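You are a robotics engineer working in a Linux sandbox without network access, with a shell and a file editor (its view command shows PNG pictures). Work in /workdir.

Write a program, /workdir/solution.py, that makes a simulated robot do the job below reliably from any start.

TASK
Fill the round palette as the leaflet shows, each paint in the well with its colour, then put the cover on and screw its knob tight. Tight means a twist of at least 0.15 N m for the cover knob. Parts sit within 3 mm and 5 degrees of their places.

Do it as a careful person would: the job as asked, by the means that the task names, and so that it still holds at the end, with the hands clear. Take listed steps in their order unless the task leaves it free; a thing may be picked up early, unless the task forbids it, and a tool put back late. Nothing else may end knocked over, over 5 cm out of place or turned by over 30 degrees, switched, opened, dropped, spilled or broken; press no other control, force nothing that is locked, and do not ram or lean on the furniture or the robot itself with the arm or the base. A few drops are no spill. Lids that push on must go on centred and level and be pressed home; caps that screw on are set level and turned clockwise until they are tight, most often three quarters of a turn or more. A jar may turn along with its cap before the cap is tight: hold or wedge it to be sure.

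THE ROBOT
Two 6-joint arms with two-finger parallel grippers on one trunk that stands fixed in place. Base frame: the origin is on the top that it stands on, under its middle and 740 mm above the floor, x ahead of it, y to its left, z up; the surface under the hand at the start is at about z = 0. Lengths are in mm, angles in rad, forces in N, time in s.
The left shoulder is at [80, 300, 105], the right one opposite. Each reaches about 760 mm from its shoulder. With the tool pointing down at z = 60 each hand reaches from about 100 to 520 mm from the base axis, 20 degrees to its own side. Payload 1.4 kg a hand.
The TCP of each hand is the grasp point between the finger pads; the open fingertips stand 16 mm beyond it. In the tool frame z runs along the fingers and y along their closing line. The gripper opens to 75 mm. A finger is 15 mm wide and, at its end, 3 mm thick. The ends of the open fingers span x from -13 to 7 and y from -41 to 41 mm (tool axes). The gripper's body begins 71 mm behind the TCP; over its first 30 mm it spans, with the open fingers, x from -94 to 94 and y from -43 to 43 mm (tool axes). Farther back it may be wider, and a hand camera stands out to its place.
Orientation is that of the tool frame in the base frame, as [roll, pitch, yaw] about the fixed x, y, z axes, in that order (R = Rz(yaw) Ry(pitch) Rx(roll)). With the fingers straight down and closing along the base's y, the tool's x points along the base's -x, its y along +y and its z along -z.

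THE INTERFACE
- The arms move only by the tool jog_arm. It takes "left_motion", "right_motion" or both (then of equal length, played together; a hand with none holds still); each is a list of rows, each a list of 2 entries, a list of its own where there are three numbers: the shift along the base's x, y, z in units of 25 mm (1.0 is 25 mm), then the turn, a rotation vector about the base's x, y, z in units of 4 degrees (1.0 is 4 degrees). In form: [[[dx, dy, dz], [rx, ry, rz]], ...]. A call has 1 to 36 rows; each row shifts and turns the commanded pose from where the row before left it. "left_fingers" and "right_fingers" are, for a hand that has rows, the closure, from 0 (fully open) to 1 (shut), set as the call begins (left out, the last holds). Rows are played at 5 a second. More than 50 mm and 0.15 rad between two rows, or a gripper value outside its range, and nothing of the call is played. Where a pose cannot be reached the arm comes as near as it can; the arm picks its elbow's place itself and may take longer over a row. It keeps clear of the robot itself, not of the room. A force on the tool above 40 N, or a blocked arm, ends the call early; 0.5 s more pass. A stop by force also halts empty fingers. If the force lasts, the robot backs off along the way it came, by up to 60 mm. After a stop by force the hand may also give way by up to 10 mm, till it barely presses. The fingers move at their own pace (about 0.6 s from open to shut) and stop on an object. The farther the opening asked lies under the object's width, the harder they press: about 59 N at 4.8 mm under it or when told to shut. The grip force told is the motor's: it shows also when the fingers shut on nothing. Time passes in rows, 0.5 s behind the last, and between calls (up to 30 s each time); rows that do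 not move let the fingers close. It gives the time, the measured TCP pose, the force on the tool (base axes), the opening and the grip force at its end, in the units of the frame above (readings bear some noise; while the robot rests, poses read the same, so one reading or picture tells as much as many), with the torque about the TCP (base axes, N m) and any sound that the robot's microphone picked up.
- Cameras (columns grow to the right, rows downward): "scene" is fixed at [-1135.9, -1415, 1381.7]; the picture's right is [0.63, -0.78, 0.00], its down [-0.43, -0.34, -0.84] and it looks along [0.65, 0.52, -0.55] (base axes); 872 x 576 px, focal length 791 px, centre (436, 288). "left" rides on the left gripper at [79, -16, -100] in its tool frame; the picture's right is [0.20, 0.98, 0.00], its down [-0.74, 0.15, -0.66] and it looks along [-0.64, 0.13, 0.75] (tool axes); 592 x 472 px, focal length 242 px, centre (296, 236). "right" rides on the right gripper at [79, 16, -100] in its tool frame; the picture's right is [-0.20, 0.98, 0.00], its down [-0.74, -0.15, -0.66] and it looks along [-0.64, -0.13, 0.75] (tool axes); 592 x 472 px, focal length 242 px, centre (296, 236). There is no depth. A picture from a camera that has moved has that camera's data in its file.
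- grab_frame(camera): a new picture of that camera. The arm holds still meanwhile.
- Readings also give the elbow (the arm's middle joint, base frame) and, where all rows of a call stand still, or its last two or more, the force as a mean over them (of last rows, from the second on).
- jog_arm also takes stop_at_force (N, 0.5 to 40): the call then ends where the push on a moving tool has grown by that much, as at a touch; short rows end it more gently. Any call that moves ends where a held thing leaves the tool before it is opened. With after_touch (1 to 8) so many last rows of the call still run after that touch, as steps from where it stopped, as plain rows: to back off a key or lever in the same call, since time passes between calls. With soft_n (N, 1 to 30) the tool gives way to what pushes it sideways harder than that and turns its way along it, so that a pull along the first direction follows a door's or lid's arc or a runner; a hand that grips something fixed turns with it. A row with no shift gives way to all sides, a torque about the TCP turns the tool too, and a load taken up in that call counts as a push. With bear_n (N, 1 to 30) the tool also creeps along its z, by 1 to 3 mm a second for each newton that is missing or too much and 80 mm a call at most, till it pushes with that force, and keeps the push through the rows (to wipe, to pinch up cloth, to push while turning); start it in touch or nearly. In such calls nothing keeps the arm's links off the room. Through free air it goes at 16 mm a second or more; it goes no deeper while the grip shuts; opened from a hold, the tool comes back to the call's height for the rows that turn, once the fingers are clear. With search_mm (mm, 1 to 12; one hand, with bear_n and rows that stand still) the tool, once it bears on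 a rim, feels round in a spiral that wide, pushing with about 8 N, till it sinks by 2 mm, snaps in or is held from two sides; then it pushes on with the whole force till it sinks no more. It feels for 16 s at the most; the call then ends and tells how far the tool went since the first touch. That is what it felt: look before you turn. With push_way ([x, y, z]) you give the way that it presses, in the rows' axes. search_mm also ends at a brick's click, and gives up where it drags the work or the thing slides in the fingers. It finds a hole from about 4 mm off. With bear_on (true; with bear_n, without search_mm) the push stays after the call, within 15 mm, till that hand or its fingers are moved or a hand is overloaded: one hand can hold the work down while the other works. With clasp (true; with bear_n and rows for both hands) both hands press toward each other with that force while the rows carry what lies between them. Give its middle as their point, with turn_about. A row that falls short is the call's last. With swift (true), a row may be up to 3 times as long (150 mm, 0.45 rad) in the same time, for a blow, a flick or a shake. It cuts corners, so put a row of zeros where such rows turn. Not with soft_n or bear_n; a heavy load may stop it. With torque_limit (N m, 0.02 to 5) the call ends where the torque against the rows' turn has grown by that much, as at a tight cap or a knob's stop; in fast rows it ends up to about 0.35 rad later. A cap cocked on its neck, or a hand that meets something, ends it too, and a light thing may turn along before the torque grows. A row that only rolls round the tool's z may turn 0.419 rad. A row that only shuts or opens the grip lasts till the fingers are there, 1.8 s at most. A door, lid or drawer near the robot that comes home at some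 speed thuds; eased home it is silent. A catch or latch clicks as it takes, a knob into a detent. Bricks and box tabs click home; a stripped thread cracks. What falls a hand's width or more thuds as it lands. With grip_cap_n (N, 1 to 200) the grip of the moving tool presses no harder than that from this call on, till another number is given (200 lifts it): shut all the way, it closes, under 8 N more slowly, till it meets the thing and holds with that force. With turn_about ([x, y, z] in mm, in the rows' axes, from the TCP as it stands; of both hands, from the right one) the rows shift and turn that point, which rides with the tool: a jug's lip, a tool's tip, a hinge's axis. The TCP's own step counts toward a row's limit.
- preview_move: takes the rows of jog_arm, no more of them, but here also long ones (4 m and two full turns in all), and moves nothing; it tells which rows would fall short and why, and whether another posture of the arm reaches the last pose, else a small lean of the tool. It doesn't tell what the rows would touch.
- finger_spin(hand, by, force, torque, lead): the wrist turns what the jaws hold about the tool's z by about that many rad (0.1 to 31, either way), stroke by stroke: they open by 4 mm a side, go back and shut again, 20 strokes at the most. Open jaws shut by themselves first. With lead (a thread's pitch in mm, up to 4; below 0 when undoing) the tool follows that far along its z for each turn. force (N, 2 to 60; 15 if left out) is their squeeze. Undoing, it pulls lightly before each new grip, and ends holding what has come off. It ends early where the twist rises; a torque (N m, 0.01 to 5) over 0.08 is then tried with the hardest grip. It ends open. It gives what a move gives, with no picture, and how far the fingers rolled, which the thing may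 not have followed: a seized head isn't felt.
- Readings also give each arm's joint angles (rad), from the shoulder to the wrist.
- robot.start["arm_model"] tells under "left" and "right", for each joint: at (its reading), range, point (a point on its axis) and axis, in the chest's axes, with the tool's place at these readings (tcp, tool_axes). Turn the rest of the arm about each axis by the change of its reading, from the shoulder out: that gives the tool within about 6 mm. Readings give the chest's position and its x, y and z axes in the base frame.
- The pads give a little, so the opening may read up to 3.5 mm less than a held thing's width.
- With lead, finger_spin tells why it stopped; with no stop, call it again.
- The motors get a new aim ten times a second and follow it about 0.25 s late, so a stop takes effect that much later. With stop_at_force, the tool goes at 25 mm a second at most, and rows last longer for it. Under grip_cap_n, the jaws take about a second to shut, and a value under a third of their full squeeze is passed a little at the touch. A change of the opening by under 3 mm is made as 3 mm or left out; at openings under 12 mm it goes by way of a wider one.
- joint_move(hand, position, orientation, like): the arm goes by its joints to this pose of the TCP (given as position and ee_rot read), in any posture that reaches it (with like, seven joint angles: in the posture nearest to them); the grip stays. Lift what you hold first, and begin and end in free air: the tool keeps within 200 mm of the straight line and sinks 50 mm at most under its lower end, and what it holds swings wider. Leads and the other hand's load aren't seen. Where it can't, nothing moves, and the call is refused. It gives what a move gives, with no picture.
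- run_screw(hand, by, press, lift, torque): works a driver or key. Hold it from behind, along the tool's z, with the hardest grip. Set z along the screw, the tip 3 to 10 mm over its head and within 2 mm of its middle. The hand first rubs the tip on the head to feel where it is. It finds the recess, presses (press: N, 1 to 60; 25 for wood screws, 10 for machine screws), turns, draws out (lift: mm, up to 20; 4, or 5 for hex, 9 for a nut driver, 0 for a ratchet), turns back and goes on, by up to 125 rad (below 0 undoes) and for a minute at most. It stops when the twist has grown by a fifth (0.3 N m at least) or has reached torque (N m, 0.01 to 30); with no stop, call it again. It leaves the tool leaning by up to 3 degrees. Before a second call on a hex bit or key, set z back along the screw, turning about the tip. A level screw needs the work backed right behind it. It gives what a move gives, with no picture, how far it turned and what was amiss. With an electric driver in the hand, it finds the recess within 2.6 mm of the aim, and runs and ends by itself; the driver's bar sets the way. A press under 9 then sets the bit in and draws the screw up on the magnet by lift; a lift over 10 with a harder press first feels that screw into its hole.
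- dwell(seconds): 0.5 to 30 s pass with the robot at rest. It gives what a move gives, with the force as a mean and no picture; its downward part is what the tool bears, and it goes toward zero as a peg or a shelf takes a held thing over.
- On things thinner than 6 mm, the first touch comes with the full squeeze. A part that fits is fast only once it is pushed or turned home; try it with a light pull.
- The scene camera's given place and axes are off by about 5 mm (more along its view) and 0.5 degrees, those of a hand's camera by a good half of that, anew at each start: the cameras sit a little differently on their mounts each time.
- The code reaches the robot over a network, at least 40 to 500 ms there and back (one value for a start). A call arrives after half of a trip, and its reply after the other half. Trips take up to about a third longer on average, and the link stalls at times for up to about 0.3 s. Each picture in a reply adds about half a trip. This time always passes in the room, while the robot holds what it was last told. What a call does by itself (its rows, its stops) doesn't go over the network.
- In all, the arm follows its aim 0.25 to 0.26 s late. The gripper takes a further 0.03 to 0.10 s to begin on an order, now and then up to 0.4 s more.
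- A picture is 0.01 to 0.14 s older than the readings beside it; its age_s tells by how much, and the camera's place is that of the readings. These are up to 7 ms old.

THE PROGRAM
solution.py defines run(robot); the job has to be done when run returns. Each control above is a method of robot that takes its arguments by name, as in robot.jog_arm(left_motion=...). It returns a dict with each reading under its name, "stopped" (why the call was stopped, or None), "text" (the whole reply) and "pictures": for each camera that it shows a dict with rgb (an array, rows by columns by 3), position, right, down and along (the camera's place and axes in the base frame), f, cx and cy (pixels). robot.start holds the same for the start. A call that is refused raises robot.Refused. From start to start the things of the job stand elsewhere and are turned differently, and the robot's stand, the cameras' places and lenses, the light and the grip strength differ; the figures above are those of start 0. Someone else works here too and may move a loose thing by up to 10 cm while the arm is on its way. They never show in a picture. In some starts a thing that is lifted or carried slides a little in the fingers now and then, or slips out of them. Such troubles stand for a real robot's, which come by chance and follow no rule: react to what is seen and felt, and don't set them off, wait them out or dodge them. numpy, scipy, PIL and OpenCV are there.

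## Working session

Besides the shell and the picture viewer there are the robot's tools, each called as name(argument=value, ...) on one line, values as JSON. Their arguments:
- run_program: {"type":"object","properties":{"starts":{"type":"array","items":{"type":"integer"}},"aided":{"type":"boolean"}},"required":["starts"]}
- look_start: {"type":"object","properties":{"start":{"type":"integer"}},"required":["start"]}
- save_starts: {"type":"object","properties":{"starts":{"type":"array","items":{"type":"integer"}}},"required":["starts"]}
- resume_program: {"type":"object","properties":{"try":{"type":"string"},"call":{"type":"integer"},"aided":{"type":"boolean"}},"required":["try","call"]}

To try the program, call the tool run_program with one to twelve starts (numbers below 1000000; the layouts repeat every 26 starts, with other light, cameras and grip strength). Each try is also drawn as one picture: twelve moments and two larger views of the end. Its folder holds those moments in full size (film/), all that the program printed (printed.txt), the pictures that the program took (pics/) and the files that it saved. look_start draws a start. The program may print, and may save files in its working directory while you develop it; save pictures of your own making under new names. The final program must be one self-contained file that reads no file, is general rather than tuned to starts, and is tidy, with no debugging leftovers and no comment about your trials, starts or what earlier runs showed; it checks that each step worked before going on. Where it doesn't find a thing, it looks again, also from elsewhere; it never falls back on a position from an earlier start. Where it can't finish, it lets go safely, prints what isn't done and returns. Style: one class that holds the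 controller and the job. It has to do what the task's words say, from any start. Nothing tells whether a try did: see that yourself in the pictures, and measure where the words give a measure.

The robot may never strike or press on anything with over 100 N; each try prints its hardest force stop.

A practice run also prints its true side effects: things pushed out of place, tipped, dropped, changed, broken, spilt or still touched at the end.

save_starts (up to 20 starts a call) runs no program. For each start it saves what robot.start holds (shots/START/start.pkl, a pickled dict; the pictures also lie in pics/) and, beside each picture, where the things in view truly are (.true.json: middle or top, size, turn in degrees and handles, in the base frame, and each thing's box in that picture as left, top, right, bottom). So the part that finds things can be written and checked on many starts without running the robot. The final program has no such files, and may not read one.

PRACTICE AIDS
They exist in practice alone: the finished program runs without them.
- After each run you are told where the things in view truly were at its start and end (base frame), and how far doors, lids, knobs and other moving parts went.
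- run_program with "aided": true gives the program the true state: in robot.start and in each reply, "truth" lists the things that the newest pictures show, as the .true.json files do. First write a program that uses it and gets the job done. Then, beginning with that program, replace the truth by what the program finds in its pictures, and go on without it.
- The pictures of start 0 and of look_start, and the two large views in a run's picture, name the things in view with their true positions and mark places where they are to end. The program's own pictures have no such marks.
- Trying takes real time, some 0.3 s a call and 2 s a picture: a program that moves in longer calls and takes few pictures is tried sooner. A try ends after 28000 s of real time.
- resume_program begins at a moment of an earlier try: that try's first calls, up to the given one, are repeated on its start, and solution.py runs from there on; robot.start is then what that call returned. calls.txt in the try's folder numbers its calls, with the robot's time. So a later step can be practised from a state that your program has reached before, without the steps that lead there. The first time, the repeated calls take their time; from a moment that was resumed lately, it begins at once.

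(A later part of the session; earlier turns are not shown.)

run_program(starts=[31,34,39,41,43,49,37,40], aided=true)

```text
start 31: the program ran to its end; ended at 287 s after 169 calls; force stops 0; side effects: none; picture: runs/017_start31/film.png
truly, at the start (base frame, mm): round palette middle [260.0, -113.0, 35.0], turned -87.0 degrees; blue paint pan middle [90.0, -15.0, 10.0], turned -18.0 degrees; red paint pan middle [164.0, 63.0, 10.0], turned -9.0 degrees; green paint pan middle [375.0, 77.0, 10.0], turned 25.0 degrees; yellow paint pan middle [233.0, 65.0, 10.0], turned 0.0 degrees; purple paint pan middle [232.0, 170.0, 10.0], turned -2.0 degrees; orange paint pan middle [340.0, 173.0, 10.0], turned -13.0 degrees; teal paint pan middle [173.0, 159.0, 10.0], turned 3.0 degrees; pink paint pan middle [188.0, 271.0, 10.0], turned -33.0 degrees; grey paint pot middle [61.0, -174.0, 10.0], turned -73.0 degrees; black paint pot middle [163.0, -313.0, 10.0], turned -99.0 degrees; brown paint pot middle [123.0, -372.0, 10.0], turned -114.0 degrees; palette cover middle [360.0, -401.0, 18.0], turned -72.0 degrees; cover knob middle [406.0, 295.0, 9.0], turned -72.0 degrees; palette leaflet middle [526.0, 9.0, 133.0], turned -89.0 degrees
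truly, at the end (base frame, mm): round palette middle [260.0, -113.0, 35.0], turned -87.0 degrees; blue paint pan middle [90.0, -15.0, 10.0], turned -18.0 degrees; red paint pan middle [164.0, 63.0, 10.0], turned -9.0 degrees; green paint pan middle [375.0, 77.0, 10.0], turned 25.0 degrees; yellow paint pan middle [233.0, 65.0, 10.0], turned 0.0 degrees; purple paint pan middle [232.0, 170.0, 10.0], turned -2.0 degrees; orange paint pan middle [340.0, 173.0, 10.0], turned -13.0 degrees; teal paint pan middle [173.0, 159.0, 10.0], turned 3.0 degrees; pink paint pan middle [188.0, 271.0, 10.0], turned -33.0 degrees; grey paint pot middle [61.0, -174.0, 10.0], turned -73.0 degrees; brown paint pot middle [123.0, -372.0, 10.0], turned -114.0 degrees; palette cover middle [360.0, -401.0, 18.0], turned -72.0 degrees; cover knob middle [406.0, 295.0, 9.0], turned -72.0 degrees; saucer middle [-43.0, -435.0, 14.0], turned -90.0 degrees; unfinished study middle [-18.0, -580.0, 33.0], turned -90.0 degrees; palette leaflet middle [526.0, 9.0, 133.0], turned -89.0 degrees
the black pot: the left arm fell short
the black pot: it does not sit in its seat
the black pot: the black pot is nowhere to be seen
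the black pot: the black pot is nowhere to be seen
Not done: the black pot, the grey pot, the brown pot, the pink pan, the red pan, the orange pan, the yellow pan, the green pan, the teal pan, the blue pan, the purple pan, the cover, the knob (the black pot is nowhere to be seen).

start 34: the program ran to its end; ended at 345 s after 167 calls; force stops 0; side effects: none; picture: runs/017_start34/film.png
truly, at the start (base frame, mm): round palette middle [246.0, -48.0, 35.0], turned -95.0 degrees; blue paint pan middle [68.0, 110.0, 10.0], turned -23.0 degrees; red paint pan middle [260.0, 127.0, 10.0], turned -3.0 degrees; green paint pan middle [323.0, 135.0, 10.0], turned 12.0 degrees; yellow paint pan middle [129.0, 218.0, 10.0], turned 15.0 degrees; purple paint pan middle [252.0, 217.0, 10.0], turned 6.0 degrees; orange paint pan middle [398.0, 219.0, 10.0], turned 11.0 degrees; teal paint pan middle [171.0, 339.0, 10.0], turned 7.0 degrees; pink paint pan middle [242.0, 312.0, 10.0], turned -11.0 degrees; grey paint pot middle [76.0, -100.0, 10.0], turned -112.0 degrees; black paint pot middle [55.0, -153.0, 10.0], turned -61.0 degrees; brown paint pot middle [-33.0, -248.0, 10.0], turned -84.0 degrees; palette cover middle [256.0, -314.0, 18.0], turned -89.0 degrees; cover knob middle [332.0, 304.0, 9.0], turned -92.0 degrees; palette leaflet middle [488.0, -50.0, 133.0], turned -90.0 degrees
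truly, at the end (base frame, mm): round palette middle [246.0, -48.0, 35.0], turned -95.0 degrees; blue paint pan middle [68.0, 110.0, 10.0], turned -23.0 degrees; red paint pan middle [260.0, 127.0, 10.0], turned -3.0 degrees; green paint pan middle [323.0, 135.0, 10.0], turned 12.0 degrees; yellow paint pan middle [129.0, 218.0, 10.0], turned 15.0 degrees; purple paint pan middle [252.0, 217.0, 10.0], turned 6.0 degrees; orange paint pan middle [398.0, 219.0, 10.0], turned 11.0 degrees; teal paint pan middle [171.0, 339.0, 10.0], turned 7.0 degrees; pink paint pan middle [242.0, 312.0, 10.0], turned -11.0 degrees; grey paint pot middle [76.0, -100.0, 10.0], turned -112.0 degrees; black paint pot middle [262.0, -24.0, 22.0], turned -158.0 degrees; brown paint pot middle [-33.0, -248.0, 10.0], turned -84.0 degrees; palette cover middle [256.0, -314.0, 18.0], turned -89.0 degrees; cover knob middle [332.0, 304.0, 9.0], turned -92.0 degrees; palette leaflet middle [488.0, -50.0, 133.0], turned -90.0 degrees; saucer middle [-93.0, -385.0, 14.0], turned -90.0 degrees
the black pot: it does not sit in its seat
the black pot: the black pot is nowhere to be seen
the black pot: the black pot is nowhere to be seen
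the black pot: the black pot is nowhere to be seen
Not done: the black pot, the grey pot, the brown pot, the pink pan, the red pan, the orange pan, the yellow pan, the green pan, the teal pan, the blue pan, the purple pan, the cover, the knob (the black pot is nowhere to be seen).

start 39: the program ran to its end; ended at 108 s after 56 calls; force stops 0; side effects: none; picture: runs/017_start39/film.png
truly, at the start (base frame, mm): round palette middle [341.0, -200.0, 35.0], turned -95.0 degrees; blue paint pan middle [284.0, -17.0, 10.0], turned -16.0 degrees; red paint pan middle [408.0, -21.0, 10.0], turned 4.0 degrees; green paint pan middle [474.0, -21.0, 10.0], turned 13.0 degrees; yellow paint pan middle [200.0, 60.0, 10.0], turned 21.0 degrees; purple paint pan middle [363.0, 72.0, 10.0], turned 4.0 degrees; orange paint pan middle [546.0, 79.0, 10.0], turned -27.0 degrees; teal paint pan middle [294.0, 147.0, 10.0], turned 8.0 degrees; pink paint pan middle [387.0, 198.0, 10.0], turned -5.0 degrees; black paint pot middle [264.0, -405.0, 10.0], turned -101.0 degrees; brown paint pot middle [172.0, -415.0, 10.0], turned -100.0 degrees; palette cover middle [414.0, -454.0, 18.0], turned -90.0 degrees; cover knob middle [426.0, 64.0, 9.0], turned -58.0 degrees; palette leaflet middle [646.0, -233.0, 133.0], turned -91.0 degrees; saucer middle [57.0, -535.0, 14.0], turned -90.0 degrees
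truly, at the end (base frame, mm): round palette middle [341.0, -200.0, 35.0], turned -95.0 degrees; red paint pan middle [408.0, -21.0, 10.0], turned 4.0 degrees; green paint pan middle [474.0, -21.0, 10.0], turned 13.0 degrees; yellow paint pan middle [200.0, 60.0, 10.0], turned 21.0 degrees; purple paint pan middle [363.0, 72.0, 10.0], turned 4.0 degrees; orange paint pan middle [546.0, 79.0, 10.0], turned -27.0 degrees; teal paint pan middle [294.0, 147.0, 10.0], turned 8.0 degrees; pink paint pan middle [387.0, 198.0, 10.0], turned -5.0 degrees; grey paint pot middle [125.0, -238.0, 10.0], turned -71.0 degrees; black paint pot middle [358.0, -177.0, 22.0], turned -17.0 degrees; brown paint pot middle [172.0, -415.0, 10.0], turned -100.0 degrees; palette cover middle [414.0, -454.0, 18.0], turned -90.0 degrees; cover knob middle [426.0, 64.0, 9.0], turned -58.0 degrees; saucer middle [57.0, -535.0, 14.0], turned -90.0 degrees; palette leaflet middle [646.0, -233.0, 133.0], turned -91.0 degrees; unfinished study middle [82.0, -680.0, 33.0], turned -90.0 degrees
the grey pot: the left arm fell short
the grey pot: the left arm fell short
the grey pot: the left arm fell short
the grey pot: the left arm fell short
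Not done: the grey pot, the brown pot, the pink pan, the red pan, the orange pan, the yellow pan, the green pan, the teal pan, the blue pan, the purple pan, the cover, the knob (the left arm fell short).
the left hand can't draw back: the left arm fell short
the right hand can't draw back: the right arm fell short

start 41: the program ran to its end; ended at 922 s after 463 calls; force stops 0; side effects: none; picture: runs/017_start41/film.png
truly, at the start (base frame, mm): round palette middle [364.0, -205.0, 35.0], turned -97.0 degrees; blue paint pan middle [313.0, -23.0, 10.0], turned -10.0 degrees; red paint pan middle [385.0, -15.0, 10.0], turned 1.0 degrees; green paint pan middle [460.0, -25.0, 10.0], turned 8.0 degrees; yellow paint pan middle [243.0, 18.0, 10.0], turned 15.0 degrees; purple paint pan middle [385.0, 77.0, 10.0], turned 6.0 degrees; orange paint pan middle [473.0, 80.0, 10.0], turned -4.0 degrees; teal paint pan middle [279.0, 119.0, 10.0], turned -18.0 degrees; pink paint pan middle [408.0, 182.0, 10.0], turned -1.0 degrees; grey paint pot middle [137.0, -238.0, 10.0], turned -122.0 degrees; black paint pot middle [251.0, -380.0, 10.0], turned -66.0 degrees; brown paint pot middle [154.0, -356.0, 10.0], turned -116.0 degrees; palette cover middle [479.0, -460.0, 18.0], turned -92.0 degrees; cover knob middle [509.0, 177.0, 9.0], turned -118.0 degrees; palette leaflet middle [627.0, -110.0, 133.0], turned -89.0 degrees; saucer middle [57.0, -535.0, 14.0], turned -90.0 degrees
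truly, at the end (base frame, mm): round palette middle [364.0, -205.0, 35.0], turned -97.0 degrees; blue paint pan middle [318.0, -147.0, 22.0], turned 128.0 degrees; red paint pan middle [355.0, -278.0, 22.0], turned -97.0 degrees; green paint pan middle [423.0, -159.0, 22.0], turned 38.0 degrees; yellow paint pan middle [438.0, -214.0, 22.0], turned -7.0 degrees; purple paint pan middle [291.0, -196.0, 22.0], turned 173.0 degrees; orange paint pan middle [409.0, -263.0, 22.0], turned -52.0 degrees; teal paint pan middle [373.0, -132.0, 22.0], turned 83.0 degrees; pink paint pan middle [305.0, -250.0, 22.0], turned -142.0 degrees; grey paint pot middle [375.0, -230.0, 22.0], turned 171.0 degrees; black paint pot middle [381.0, -182.0, 22.0], turned 9.0 degrees; brown paint pot middle [335.0, -201.0, 22.0], turned -43.0 degrees; palette cover middle [363.0, -205.0, 39.0], turned -11.0 degrees; cover knob middle [364.0, -205.0, 66.0], turned 86.0 degrees; saucer middle [57.0, -535.0, 14.0], turned -90.0 degrees; unfinished study middle [82.0, -680.0, 33.0], turned -90.0 degrees
The palette is filled, its cover is on and the knob is tight.

start 43: the program ran to its end; ended at 204 s after 127 calls; force stops 0; side effects: none; picture: runs/017_start43/film.png
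truly, at the start (base frame, mm): round palette middle [296.0, -154.0, 35.0], turned -100.0 degrees; blue paint pan middle [181.0, 41.0, 10.0], turned 10.0 degrees; red paint pan middle [307.0, 35.0, 10.0], turned 4.0 degrees; green paint pan middle [401.0, 34.0, 10.0], turned 14.0 degrees; yellow paint pan middle [247.0, 127.0, 10.0], turned 11.0 degrees; purple paint pan middle [335.0, 127.0, 10.0], turned 6.0 degrees; orange paint pan middle [398.0, 148.0, 10.0], turned -5.0 degrees; teal paint pan middle [171.0, 242.0, 10.0], turned 15.0 degrees; pink paint pan middle [296.0, 246.0, 10.0], turned -31.0 degrees; grey paint pot middle [135.0, -243.0, 10.0], turned -94.0 degrees; black paint pot middle [162.0, -322.0, 10.0], turned -116.0 degrees; brown paint pot middle [200.0, -437.0, 10.0], turned -95.0 degrees; palette cover middle [368.0, -456.0, 18.0], turned -83.0 degrees; cover knob middle [459.0, 206.0, 9.0], turned -89.0 degrees; palette leaflet middle [572.0, -54.0, 133.0], turned -89.0 degrees
truly, at the end (base frame, mm): round palette middle [296.0, -154.0, 35.0], turned -100.0 degrees; blue paint pan middle [181.0, 41.0, 10.0], turned 10.0 degrees; red paint pan middle [307.0, 35.0, 10.0], turned 4.0 degrees; green paint pan middle [401.0, 34.0, 10.0], turned 14.0 degrees; yellow paint pan middle [247.0, 127.0, 10.0], turned 11.0 degrees; purple paint pan middle [335.0, 127.0, 10.0], turned 6.0 degrees; orange paint pan middle [398.0, 148.0, 10.0], turned -5.0 degrees; teal paint pan middle [171.0, 242.0, 10.0], turned 15.0 degrees; pink paint pan middle [296.0, 246.0, 10.0], turned -31.0 degrees; grey paint pot middle [135.0, -243.0, 10.0], turned -94.0 degrees; black paint pot middle [314.0, -133.0, 22.0], turned -7.0 degrees; brown paint pot middle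 [200.0, -437.0, 10.0], turned -95.0 degrees; palette cover middle [368.0, -456.0, 18.0], turned -83.0 degrees; cover knob middle [459.0, 206.0, 9.0], turned -89.0 degrees; saucer middle [7.0, -485.0, 14.0], turned -90.0 degrees; unfinished study middle [32.0, -630.0, 33.0], turned -90.0 degrees
the black pot: the left arm fell short
the grey pot: the left arm fell short
the grey pot: the left arm fell short
the grey pot: the left arm fell short
the grey pot: the left arm fell short
Not done: the grey pot, the brown pot, the pink pan, the red pan, the orange pan, the yellow pan, the green pan, the teal pan, the blue pan, the purple pan, the cover, the knob (the left arm fell short).

start 49: the program ran to its end; ended at 380 s after 239 calls; force stops 0; side effects: none; picture: runs/017_start49/film.png
truly, at the start (base frame, mm): round palette middle [385.0, -196.0, 35.0], turned -87.0 degrees; blue paint pan middle [187.0, -142.0, 10.0], turned -37.0 degrees; red paint pan middle [363.0, -21.0, 10.0], turned 14.0 degrees; green paint pan middle [426.0, -14.0, 10.0], turned -3.0 degrees; yellow paint pan middle [252.0, 7.0, 10.0], turned 39.0 degrees; purple paint pan middle [385.0, 77.0, 10.0], turned 6.0 degrees; orange paint pan middle [490.0, -24.0, 10.0], turned 0.0 degrees; teal paint pan middle [216.0, 180.0, 10.0], turned -45.0 degrees; pink paint pan middle [348.0, 184.0, 10.0], turned -20.0 degrees; grey paint pot middle [223.0, -319.0, 10.0], turned -74.0 degrees; black paint pot middle [151.0, -331.0, 10.0], turned -75.0 degrees; brown paint pot middle [190.0, -470.0, 10.0], turned -122.0 degrees; palette cover middle [405.0, -460.0, 18.0], turned -89.0 degrees; cover knob middle [589.0, 54.0, 9.0], turned -69.0 degrees; palette leaflet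 middle [638.0, -204.0, 133.0], turned -90.0 degrees; saucer middle [57.0, -535.0, 14.0], turned -90.0 degrees
truly, at the end (base frame, mm): round palette middle [385.0, -195.0, 35.0], turned -87.0 degrees; red paint pan middle [363.0, -21.0, 10.0], turned 14.0 degrees; green paint pan middle [426.0, -14.0, 10.0], turned -3.0 degrees; yellow paint pan middle [252.0, 7.0, 10.0], turned 39.0 degrees; purple paint pan middle [385.0, 77.0, 10.0], turned 6.0 degrees; orange paint pan middle [490.0, -24.0, 10.0], turned 0.0 degrees; teal paint pan middle [216.0, 180.0, 10.0], turned -45.0 degrees; pink paint pan middle [348.0, 184.0, 10.0], turned -20.0 degrees; grey paint pot middle [223.0, -319.0, 10.0], turned -74.0 degrees; black paint pot middle [186.0, -21.0, 10.0], turned 81.0 degrees; brown paint pot middle [190.0, -470.0, 10.0], turned -122.0 degrees; palette cover middle [405.0, -460.0, 18.0], turned -89.0 degrees; cover knob middle [589.0, 54.0, 9.0], turned -69.0 degrees; saucer middle [57.0, -535.0, 14.0], turned -90.0 degrees; palette leaflet middle [638.0, -204.0, 133.0], turned -90.0 degrees; unfinished study middle [82.0, -680.0, 33.0], turned -90.0 degrees
the black pot: the left arm fell short
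the black pot: it does not go into its seat
the black pot: it does not go into its seat
the black pot: it does not go into its seat
Not done: the black pot, the grey pot, the brown pot, the pink pan, the red pan, the orange pan, the yellow pan, the green pan, the teal pan, the blue pan, the purple pan, the cover, the knob (it does not go into its seat).

start 37: the program ran to its end; ended at 1009 s after 439 calls; force stops 0; side effects: none; picture: runs/017_start37/film.png
truly, at the start (base frame, mm): round palette middle [337.0, -202.0, 35.0], turned -100.0 degrees; blue paint pan middle [323.0, -14.0, 10.0], turned 0.0 degrees; red paint pan middle [380.0, -15.0, 10.0], turned 4.0 degrees; green paint pan middle [493.0, -16.0, 10.0], turned 9.0 degrees; yellow paint pan middle [207.0, 35.0, 10.0], turned 8.0 degrees; purple paint pan middle [372.0, 76.0, 10.0], turned 6.0 degrees; orange paint pan middle [458.0, 90.0, 10.0], turned 5.0 degrees; teal paint pan middle [209.0, 153.0, 10.0], turned -24.0 degrees; pink paint pan middle [345.0, 192.0, 10.0], turned 5.0 degrees; grey paint pot middle [226.0, -378.0, 10.0], turned -92.0 degrees; black paint pot middle [226.0, -430.0, 10.0], turned -117.0 degrees; brown paint pot middle [167.0, -434.0, 10.0], turned -107.0 degrees; palette cover middle [415.0, -507.0, 18.0], turned -90.0 degrees; cover knob middle [467.0, 221.0, 9.0], turned -121.0 degrees; unfinished study middle [82.0, -680.0, 33.0], turned -90.0 degrees; saucer middle [57.0, -535.0, 14.0], turned -90.0 degrees
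truly, at the end (base frame, mm): round palette middle [337.0, -202.0, 35.0], turned -100.0 degrees; blue paint pan middle [295.0, -141.0, 22.0], turned 125.0 degrees; red paint pan middle [325.0, -274.0, 22.0], turned -100.0 degrees; green paint pan middle [398.0, -159.0, 22.0], turned 35.0 degrees; yellow paint pan middle [411.0, -215.0, 22.0], turned -10.0 degrees; purple paint pan middle [265.0, -189.0, 22.0], turned 170.0 degrees; orange paint pan middle [380.0, -262.0, 22.0], turned -54.0 degrees; teal paint pan middle [350.0, -129.0, 22.0], turned 80.0 degrees; pink paint pan middle [277.0, -244.0, 22.0], turned -145.0 degrees; grey paint pot middle [347.0, -228.0, 22.0], turned -117.0 degrees; black paint pot middle [356.0, -180.0, 22.0], turned -16.0 degrees; brown paint pot middle [310.0, -197.0, 22.0], turned -35.0 degrees; palette cover middle [337.0, -201.0, 39.0], turned -41.0 degrees; cover knob middle [337.0, -202.0, 66.0], turned 145.0 degrees; saucer middle [57.0, -535.0, 14.0], turned -90.0 degrees; palette leaflet middle [638.0, -200.0, 133.0], turned -90.0 degrees
the yellow pan: stopped in row 5 (left hand): the held thing left the tool; the commanded pose is now the measured one
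The palette is filled, its cover is on and the knob is tight.

start 40: the program ran to its end; ended at 1171 s after 656 calls; force stops 0; side effects: none; picture: runs/017_start40/film.png
truly, at the start (base frame, mm): round palette middle [359.0, -185.0, 35.0], turned -91.0 degrees; blue paint pan middle [191.0, -109.0, 10.0], turned 12.0 degrees; red paint pan middle [385.0, -15.0, 10.0], turned 1.0 degrees; green paint pan middle [495.0, -18.0, 10.0], turned -5.0 degrees; yellow paint pan middle [320.0, 31.0, 10.0], turned 7.0 degrees; purple paint pan middle [383.0, 77.0, 10.0], turned 2.0 degrees; orange paint pan middle [512.0, 92.0, 10.0], turned -24.0 degrees; teal paint pan middle [264.0, 166.0, 10.0], turned -45.0 degrees; pink paint pan middle [412.0, 196.0, 10.0], turned -3.0 degrees; grey paint pot middle [184.0, -371.0, 10.0], turned -107.0 degrees; black paint pot middle [216.0, -423.0, 10.0], turned -97.0 degrees; brown paint pot middle [227.0, -528.0, 10.0], turned -64.0 degrees; palette cover middle [404.0, -485.0, 18.0], turned -86.0 degrees; cover knob middle [566.0, 181.0, 9.0], turned -60.0 degrees; palette leaflet middle [646.0, -208.0, 133.0], turned -89.0 degrees; saucer middle [57.0, -535.0, 14.0], turned -90.0 degrees
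truly, at the end (base frame, mm): round palette middle [359.0, -185.0, 35.0], turned -91.0 degrees; blue paint pan middle [307.0, -132.0, 22.0], turned 134.0 degrees; red paint pan middle [358.0, -259.0, 22.0], turned -91.0 degrees; green paint pan middle [412.0, -134.0, 22.0], turned 45.0 degrees; yellow paint pan middle [434.0, -187.0, 22.0], turned -1.0 degrees; purple paint pan middle [285.0, -184.0, 22.0], turned 179.0 degrees; teal paint pan middle [360.0, -111.0, 22.0], turned 89.0 degrees; pink paint pan middle [306.0, -236.0, 22.0], turned -136.0 degrees; grey paint pot middle [373.0, -210.0, 22.0], turned -94.0 degrees; black paint pot middle [374.0, -161.0, 22.0], turned 5.0 degrees; brown paint pot middle [330.0, -184.0, 22.0], turned -2.0 degrees; palette cover middle [359.0, -185.0, 39.0], turned -31.0 degrees; cover knob middle [376.0, -139.0, 48.0], turned -97.0 degrees; saucer middle [57.0, -535.0, 14.0], turned -90.0 degrees; palette leaflet middle [646.0, -208.0, 133.0], turned -89.0 degrees; unfinished study middle [82.0, -680.0, 33.0], turned -90.0 degrees
the green pan: it does not go into its seat
the green pan: it does not go into its seat
the green pan: it does not go into its seat
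the knob: it is not on the post
the knob: the knob is nowhere to be seen
the knob: the knob is nowhere to be seen
the knob: the knob is nowhere to be seen
Not done: the knob (the knob is nowhere to be seen).
```

```bash
cd /workdir; for s in 31 34 39 43; do echo "=== $s"; grep -E '!!|plan|survey' runs/017_start$s/notes.txt | cut -c1-190 | head -9; done; python3 - <<'E'
import pickle,numpy as np
for d in (31,39,43,49):
    st,log,views=pickle.load(open(f'/workdir/runs/017_start{d}/log.pkl','rb')); k=0
    for n,name,kw,r in log:
        if name=='jog_arm' and 'out of reach' in r['text'] and k<3:
            k+=1; h='left' if 'left_motion' in kw else 'right'
            print(d,n,h,len(kw[h+'_motion']),r[h+'_position'],np.round(r[h+'_joint angles'],2),[l[58:250] for l in r['text'].split('\n') if 'reach' in l])
E
```

```text
=== 31
[0 t=0] survey ['palette', 'black', 'grey', 'brown', 'pink', 'red', 'yellow', 'green', 'teal', 'blue', 'purple', 'knob']
[26 t=38] plan black left [-4.82  8.35 18.99] yaw -60.0 lean 40.0 at [ 153.13 -315.15    0.  ] yaw -6.5 lean 0.0 3.3s lw 170 room 13
[28 t=46] !! play left the left arm fell short [177.3, -275.3, 109.5] 44.0
[29 t=46] !! play left the left arm fell short [170.5, -289.3, 104.4] 44.0
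[29 t=46] !! recover black ([163.0, -313.0, 10.0], -99.0, 0)
[33 t=50] !! recovered [ 153.13 -315.15    0.  ] yaw -6.5 lean 0.0 ([163.0, -313.0, 10.0], -99.0, 0)
[43 t=56] plan black right [ 3.05 -5.28 21.2 ] yaw -60.0 lean 24.0 at [ 153.13 -315.15    0.  ] yaw -6.5 lean 0.0 3.8s lw 18 room 13
[57 t=79] plan black right [ 0.   0.  25.5] yaw -45.0 lean 0.0 at [ 340. -240.    0.] yaw 30.0 lean 0.0 0.0s lw 147 room 20
[72 t=103] !! gauge black rot [ 0.11 -0.08 -0.01] pos [-0.2   0.05 -0.  ] ([272.0, -90.0, 31.0], 18.0, 1)
=== 34
[0 t=0] survey ['palette', 'black', 'grey', 'brown', 'pink', 'red', 'yellow', 'green', 'teal', 'blue', 'purple', 'cover', 'knob']
[25 t=57] plan black right [ 0.   0.  25.5] yaw 150.0 lean 0.0 at [  46.23 -153.52    0.  ] yaw 0.3 lean 0.0 1.9s lw 30 room 16
[42 t=91] !! seated black False q 0.93 None ([262.0, -24.0, 22.0], -158.0, 0)
[44 t=93] !! seated black False q 0.94 None ([262.0, -24.0, 22.0], -158.0, 0)
[44 t=93] !! recover black ([262.0, -24.0, 22.0], -158.0, 0)
[48 t=98] !! recovered None ([262.0, -24.0, 22.0], -158.0, 0)
[48 t=98] survey ['black']
[83 t=173] !! recover black ([262.0, -24.0, 22.0], -158.0, 0)
[87 t=178] !! recovered None ([262.0, -24.0, 22.0], -158.0, 0)
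=== 39
[0 t=0] survey ['black', 'grey', 'brown', 'red', 'yellow', 'green', 'teal', 'blue', 'purple']
[12 t=23] plan black right [ 0.   0.  25.5] yaw -30.0 lean 0.0 at [ 256.93 -407.64    0.  ] yaw 0.8 lean 0.0 0.1s lw 67 room 20
[31 t=57] plan grey left [ 3.58  2.07 21.92] yaw 30.0 lean 16.0 at [ 116.78 -239.81    0.  ] yaw 2.1 lean 0.0 0.8s lw 182 room 16
[33 t=66] !! play left the left arm fell short [137.4, -217.6, 83.1] 44.0
[34 t=67] !! play left the left arm fell short [130.5, -214.4, 87.5] 44.0
[34 t=67] !! recover grey ([125.0, -238.0, 10.0], -71.0, 0)
[38 t=72] !! recovered [ 116.91 -240.87    0.  ] yaw 4.1 lean 0.0 ([125.0, -238.0, 10.0], -71.0, 0)
[40 t=77] plan grey left [ 0.   6.1 21.2] yaw -90.0 lean 24.0 at [ 116.91 -240.87    0.  ] yaw 4.1 lean 0.0 3.8s lw 105 room 15
[42 t=84] !! play left the left arm fell short [143.4, -198.5, 108.5] 44.0
=== 43
[0 t=0] survey ['black', 'grey', 'brown', 'pink', 'red', 'yellow', 'green', 'teal', 'blue', 'purple']
[29 t=47] plan black left [-4.82  8.35 18.99] yaw -60.0 lean 40.0 at [ 152.1  -318.96    0.  ] yaw -9.5 lean 0.0 3.3s lw 166 room 13
[31 t=55] !! play left the left arm fell short [179.2, -268.3, 101.9] 44.1
[32 t=56] !! play left the left arm fell short [169.8, -283.3, 96.3] 44.1
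[32 t=56] !! recover black ([162.0, -322.0, 10.0], -116.0, 0)
[36 t=60] !! recovered [ 161.41 -322.58    0.  ] yaw -1.5 lean 0.0 ([162.0, -322.0, 10.0], -116.0, 0)
[41 t=66] plan black right [ 0.   0.  25.5] yaw -60.0 lean 0.0 at [ 161.41 -322.58    0.  ] yaw -1.5 lean 0.0 2.6s lw 6 room 20
[56 t=94] !! gauge black rot [ 0.01 -0.04 -0.02] pos [-0.15  0.06  0.  ] ([314.0, -135.0, 31.0], -6.0, 1)
[61 t=105] !! gauge black rot [ 0.04 -0.05 -0.03] pos [-0.13  0.02  0.  ] ([313.0, -136.0, 31.0], -7.0, 1)
31 28 left 23 [177.3, -275.3, 109.5] [1.4  0.82 0.   0.86 0.75 1.73 0.2 ] ['row 21 (row 21: the arm would meet the other arm; short by 3.0 mm and 0.0 rad)']
31 29 left 3 [170.5, -289.3, 104.4] [1.42 0.89 0.   0.75 0.78 1.74 0.2 ] ['row 1 (row 1: the arm would meet the other arm; short by 10.0 mm and 0.0 rad)']
39 33 left 20 [137.4, -217.6, 83.1] [1.26 0.99 0.   0.6  1.46 1.32 1.82] ['row 20 (row 20: the arm would meet the other arm; short by 34.0 mm and 0.017 rad)']
39 34 left 3 [130.5, -214.4, 87.5] [1.27 0.99 0.   0.57 1.51 1.32 1.82] ['row 2 (row 2: the arm would meet the other arm; short by 24.0 mm and 0.017 rad)']
39 42 left 21 [143.4, -198.5, 108.5] [ 1.41  0.75  0.    0.87  1.1   1.58 -0.03] ['row 20 (row 20: the arm would meet the other arm; short by 27.0 mm and 0.035 rad)']
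43 31 left 23 [179.2, -268.3, 101.9] [1.4  0.84 0.   0.82 0.81 1.73 0.14] ['row 21 (row 21: the arm would meet the other arm; short by 6.0 mm and 0.0 rad)']
43 32 left 3 [169.8, -283.3, 96.3] [1.42 0.94 0.   0.68 0.86 1.74 0.14] ['row 1 (row 1: the arm would meet the other arm; short by 9.0 mm and 0.0 rad)']
43 81 left 21 [152.9, -204.8, 98.8] [ 1.4   0.78  0.    0.85  1.09  1.56 -0.15] ['row 20 (row 20: the arm would meet the other arm; short by 18.0 mm and 0.017 rad)']
49 31 left 23 [179.3, -271.1, 95.8] [1.36 0.9  0.   0.73 0.87 1.56 0.01] ['row 21 (row 21: the arm would meet the other arm; short by 3.0 mm and 0.0 rad)']
49 32 left 3 [172.9, -279.7, 91.9] [1.38 0.98 0.   0.59 0.94 1.57 0.02] ['row 1 (row 1: the arm would meet the other arm; short by 10.0 mm and 0.017 rad)']
```

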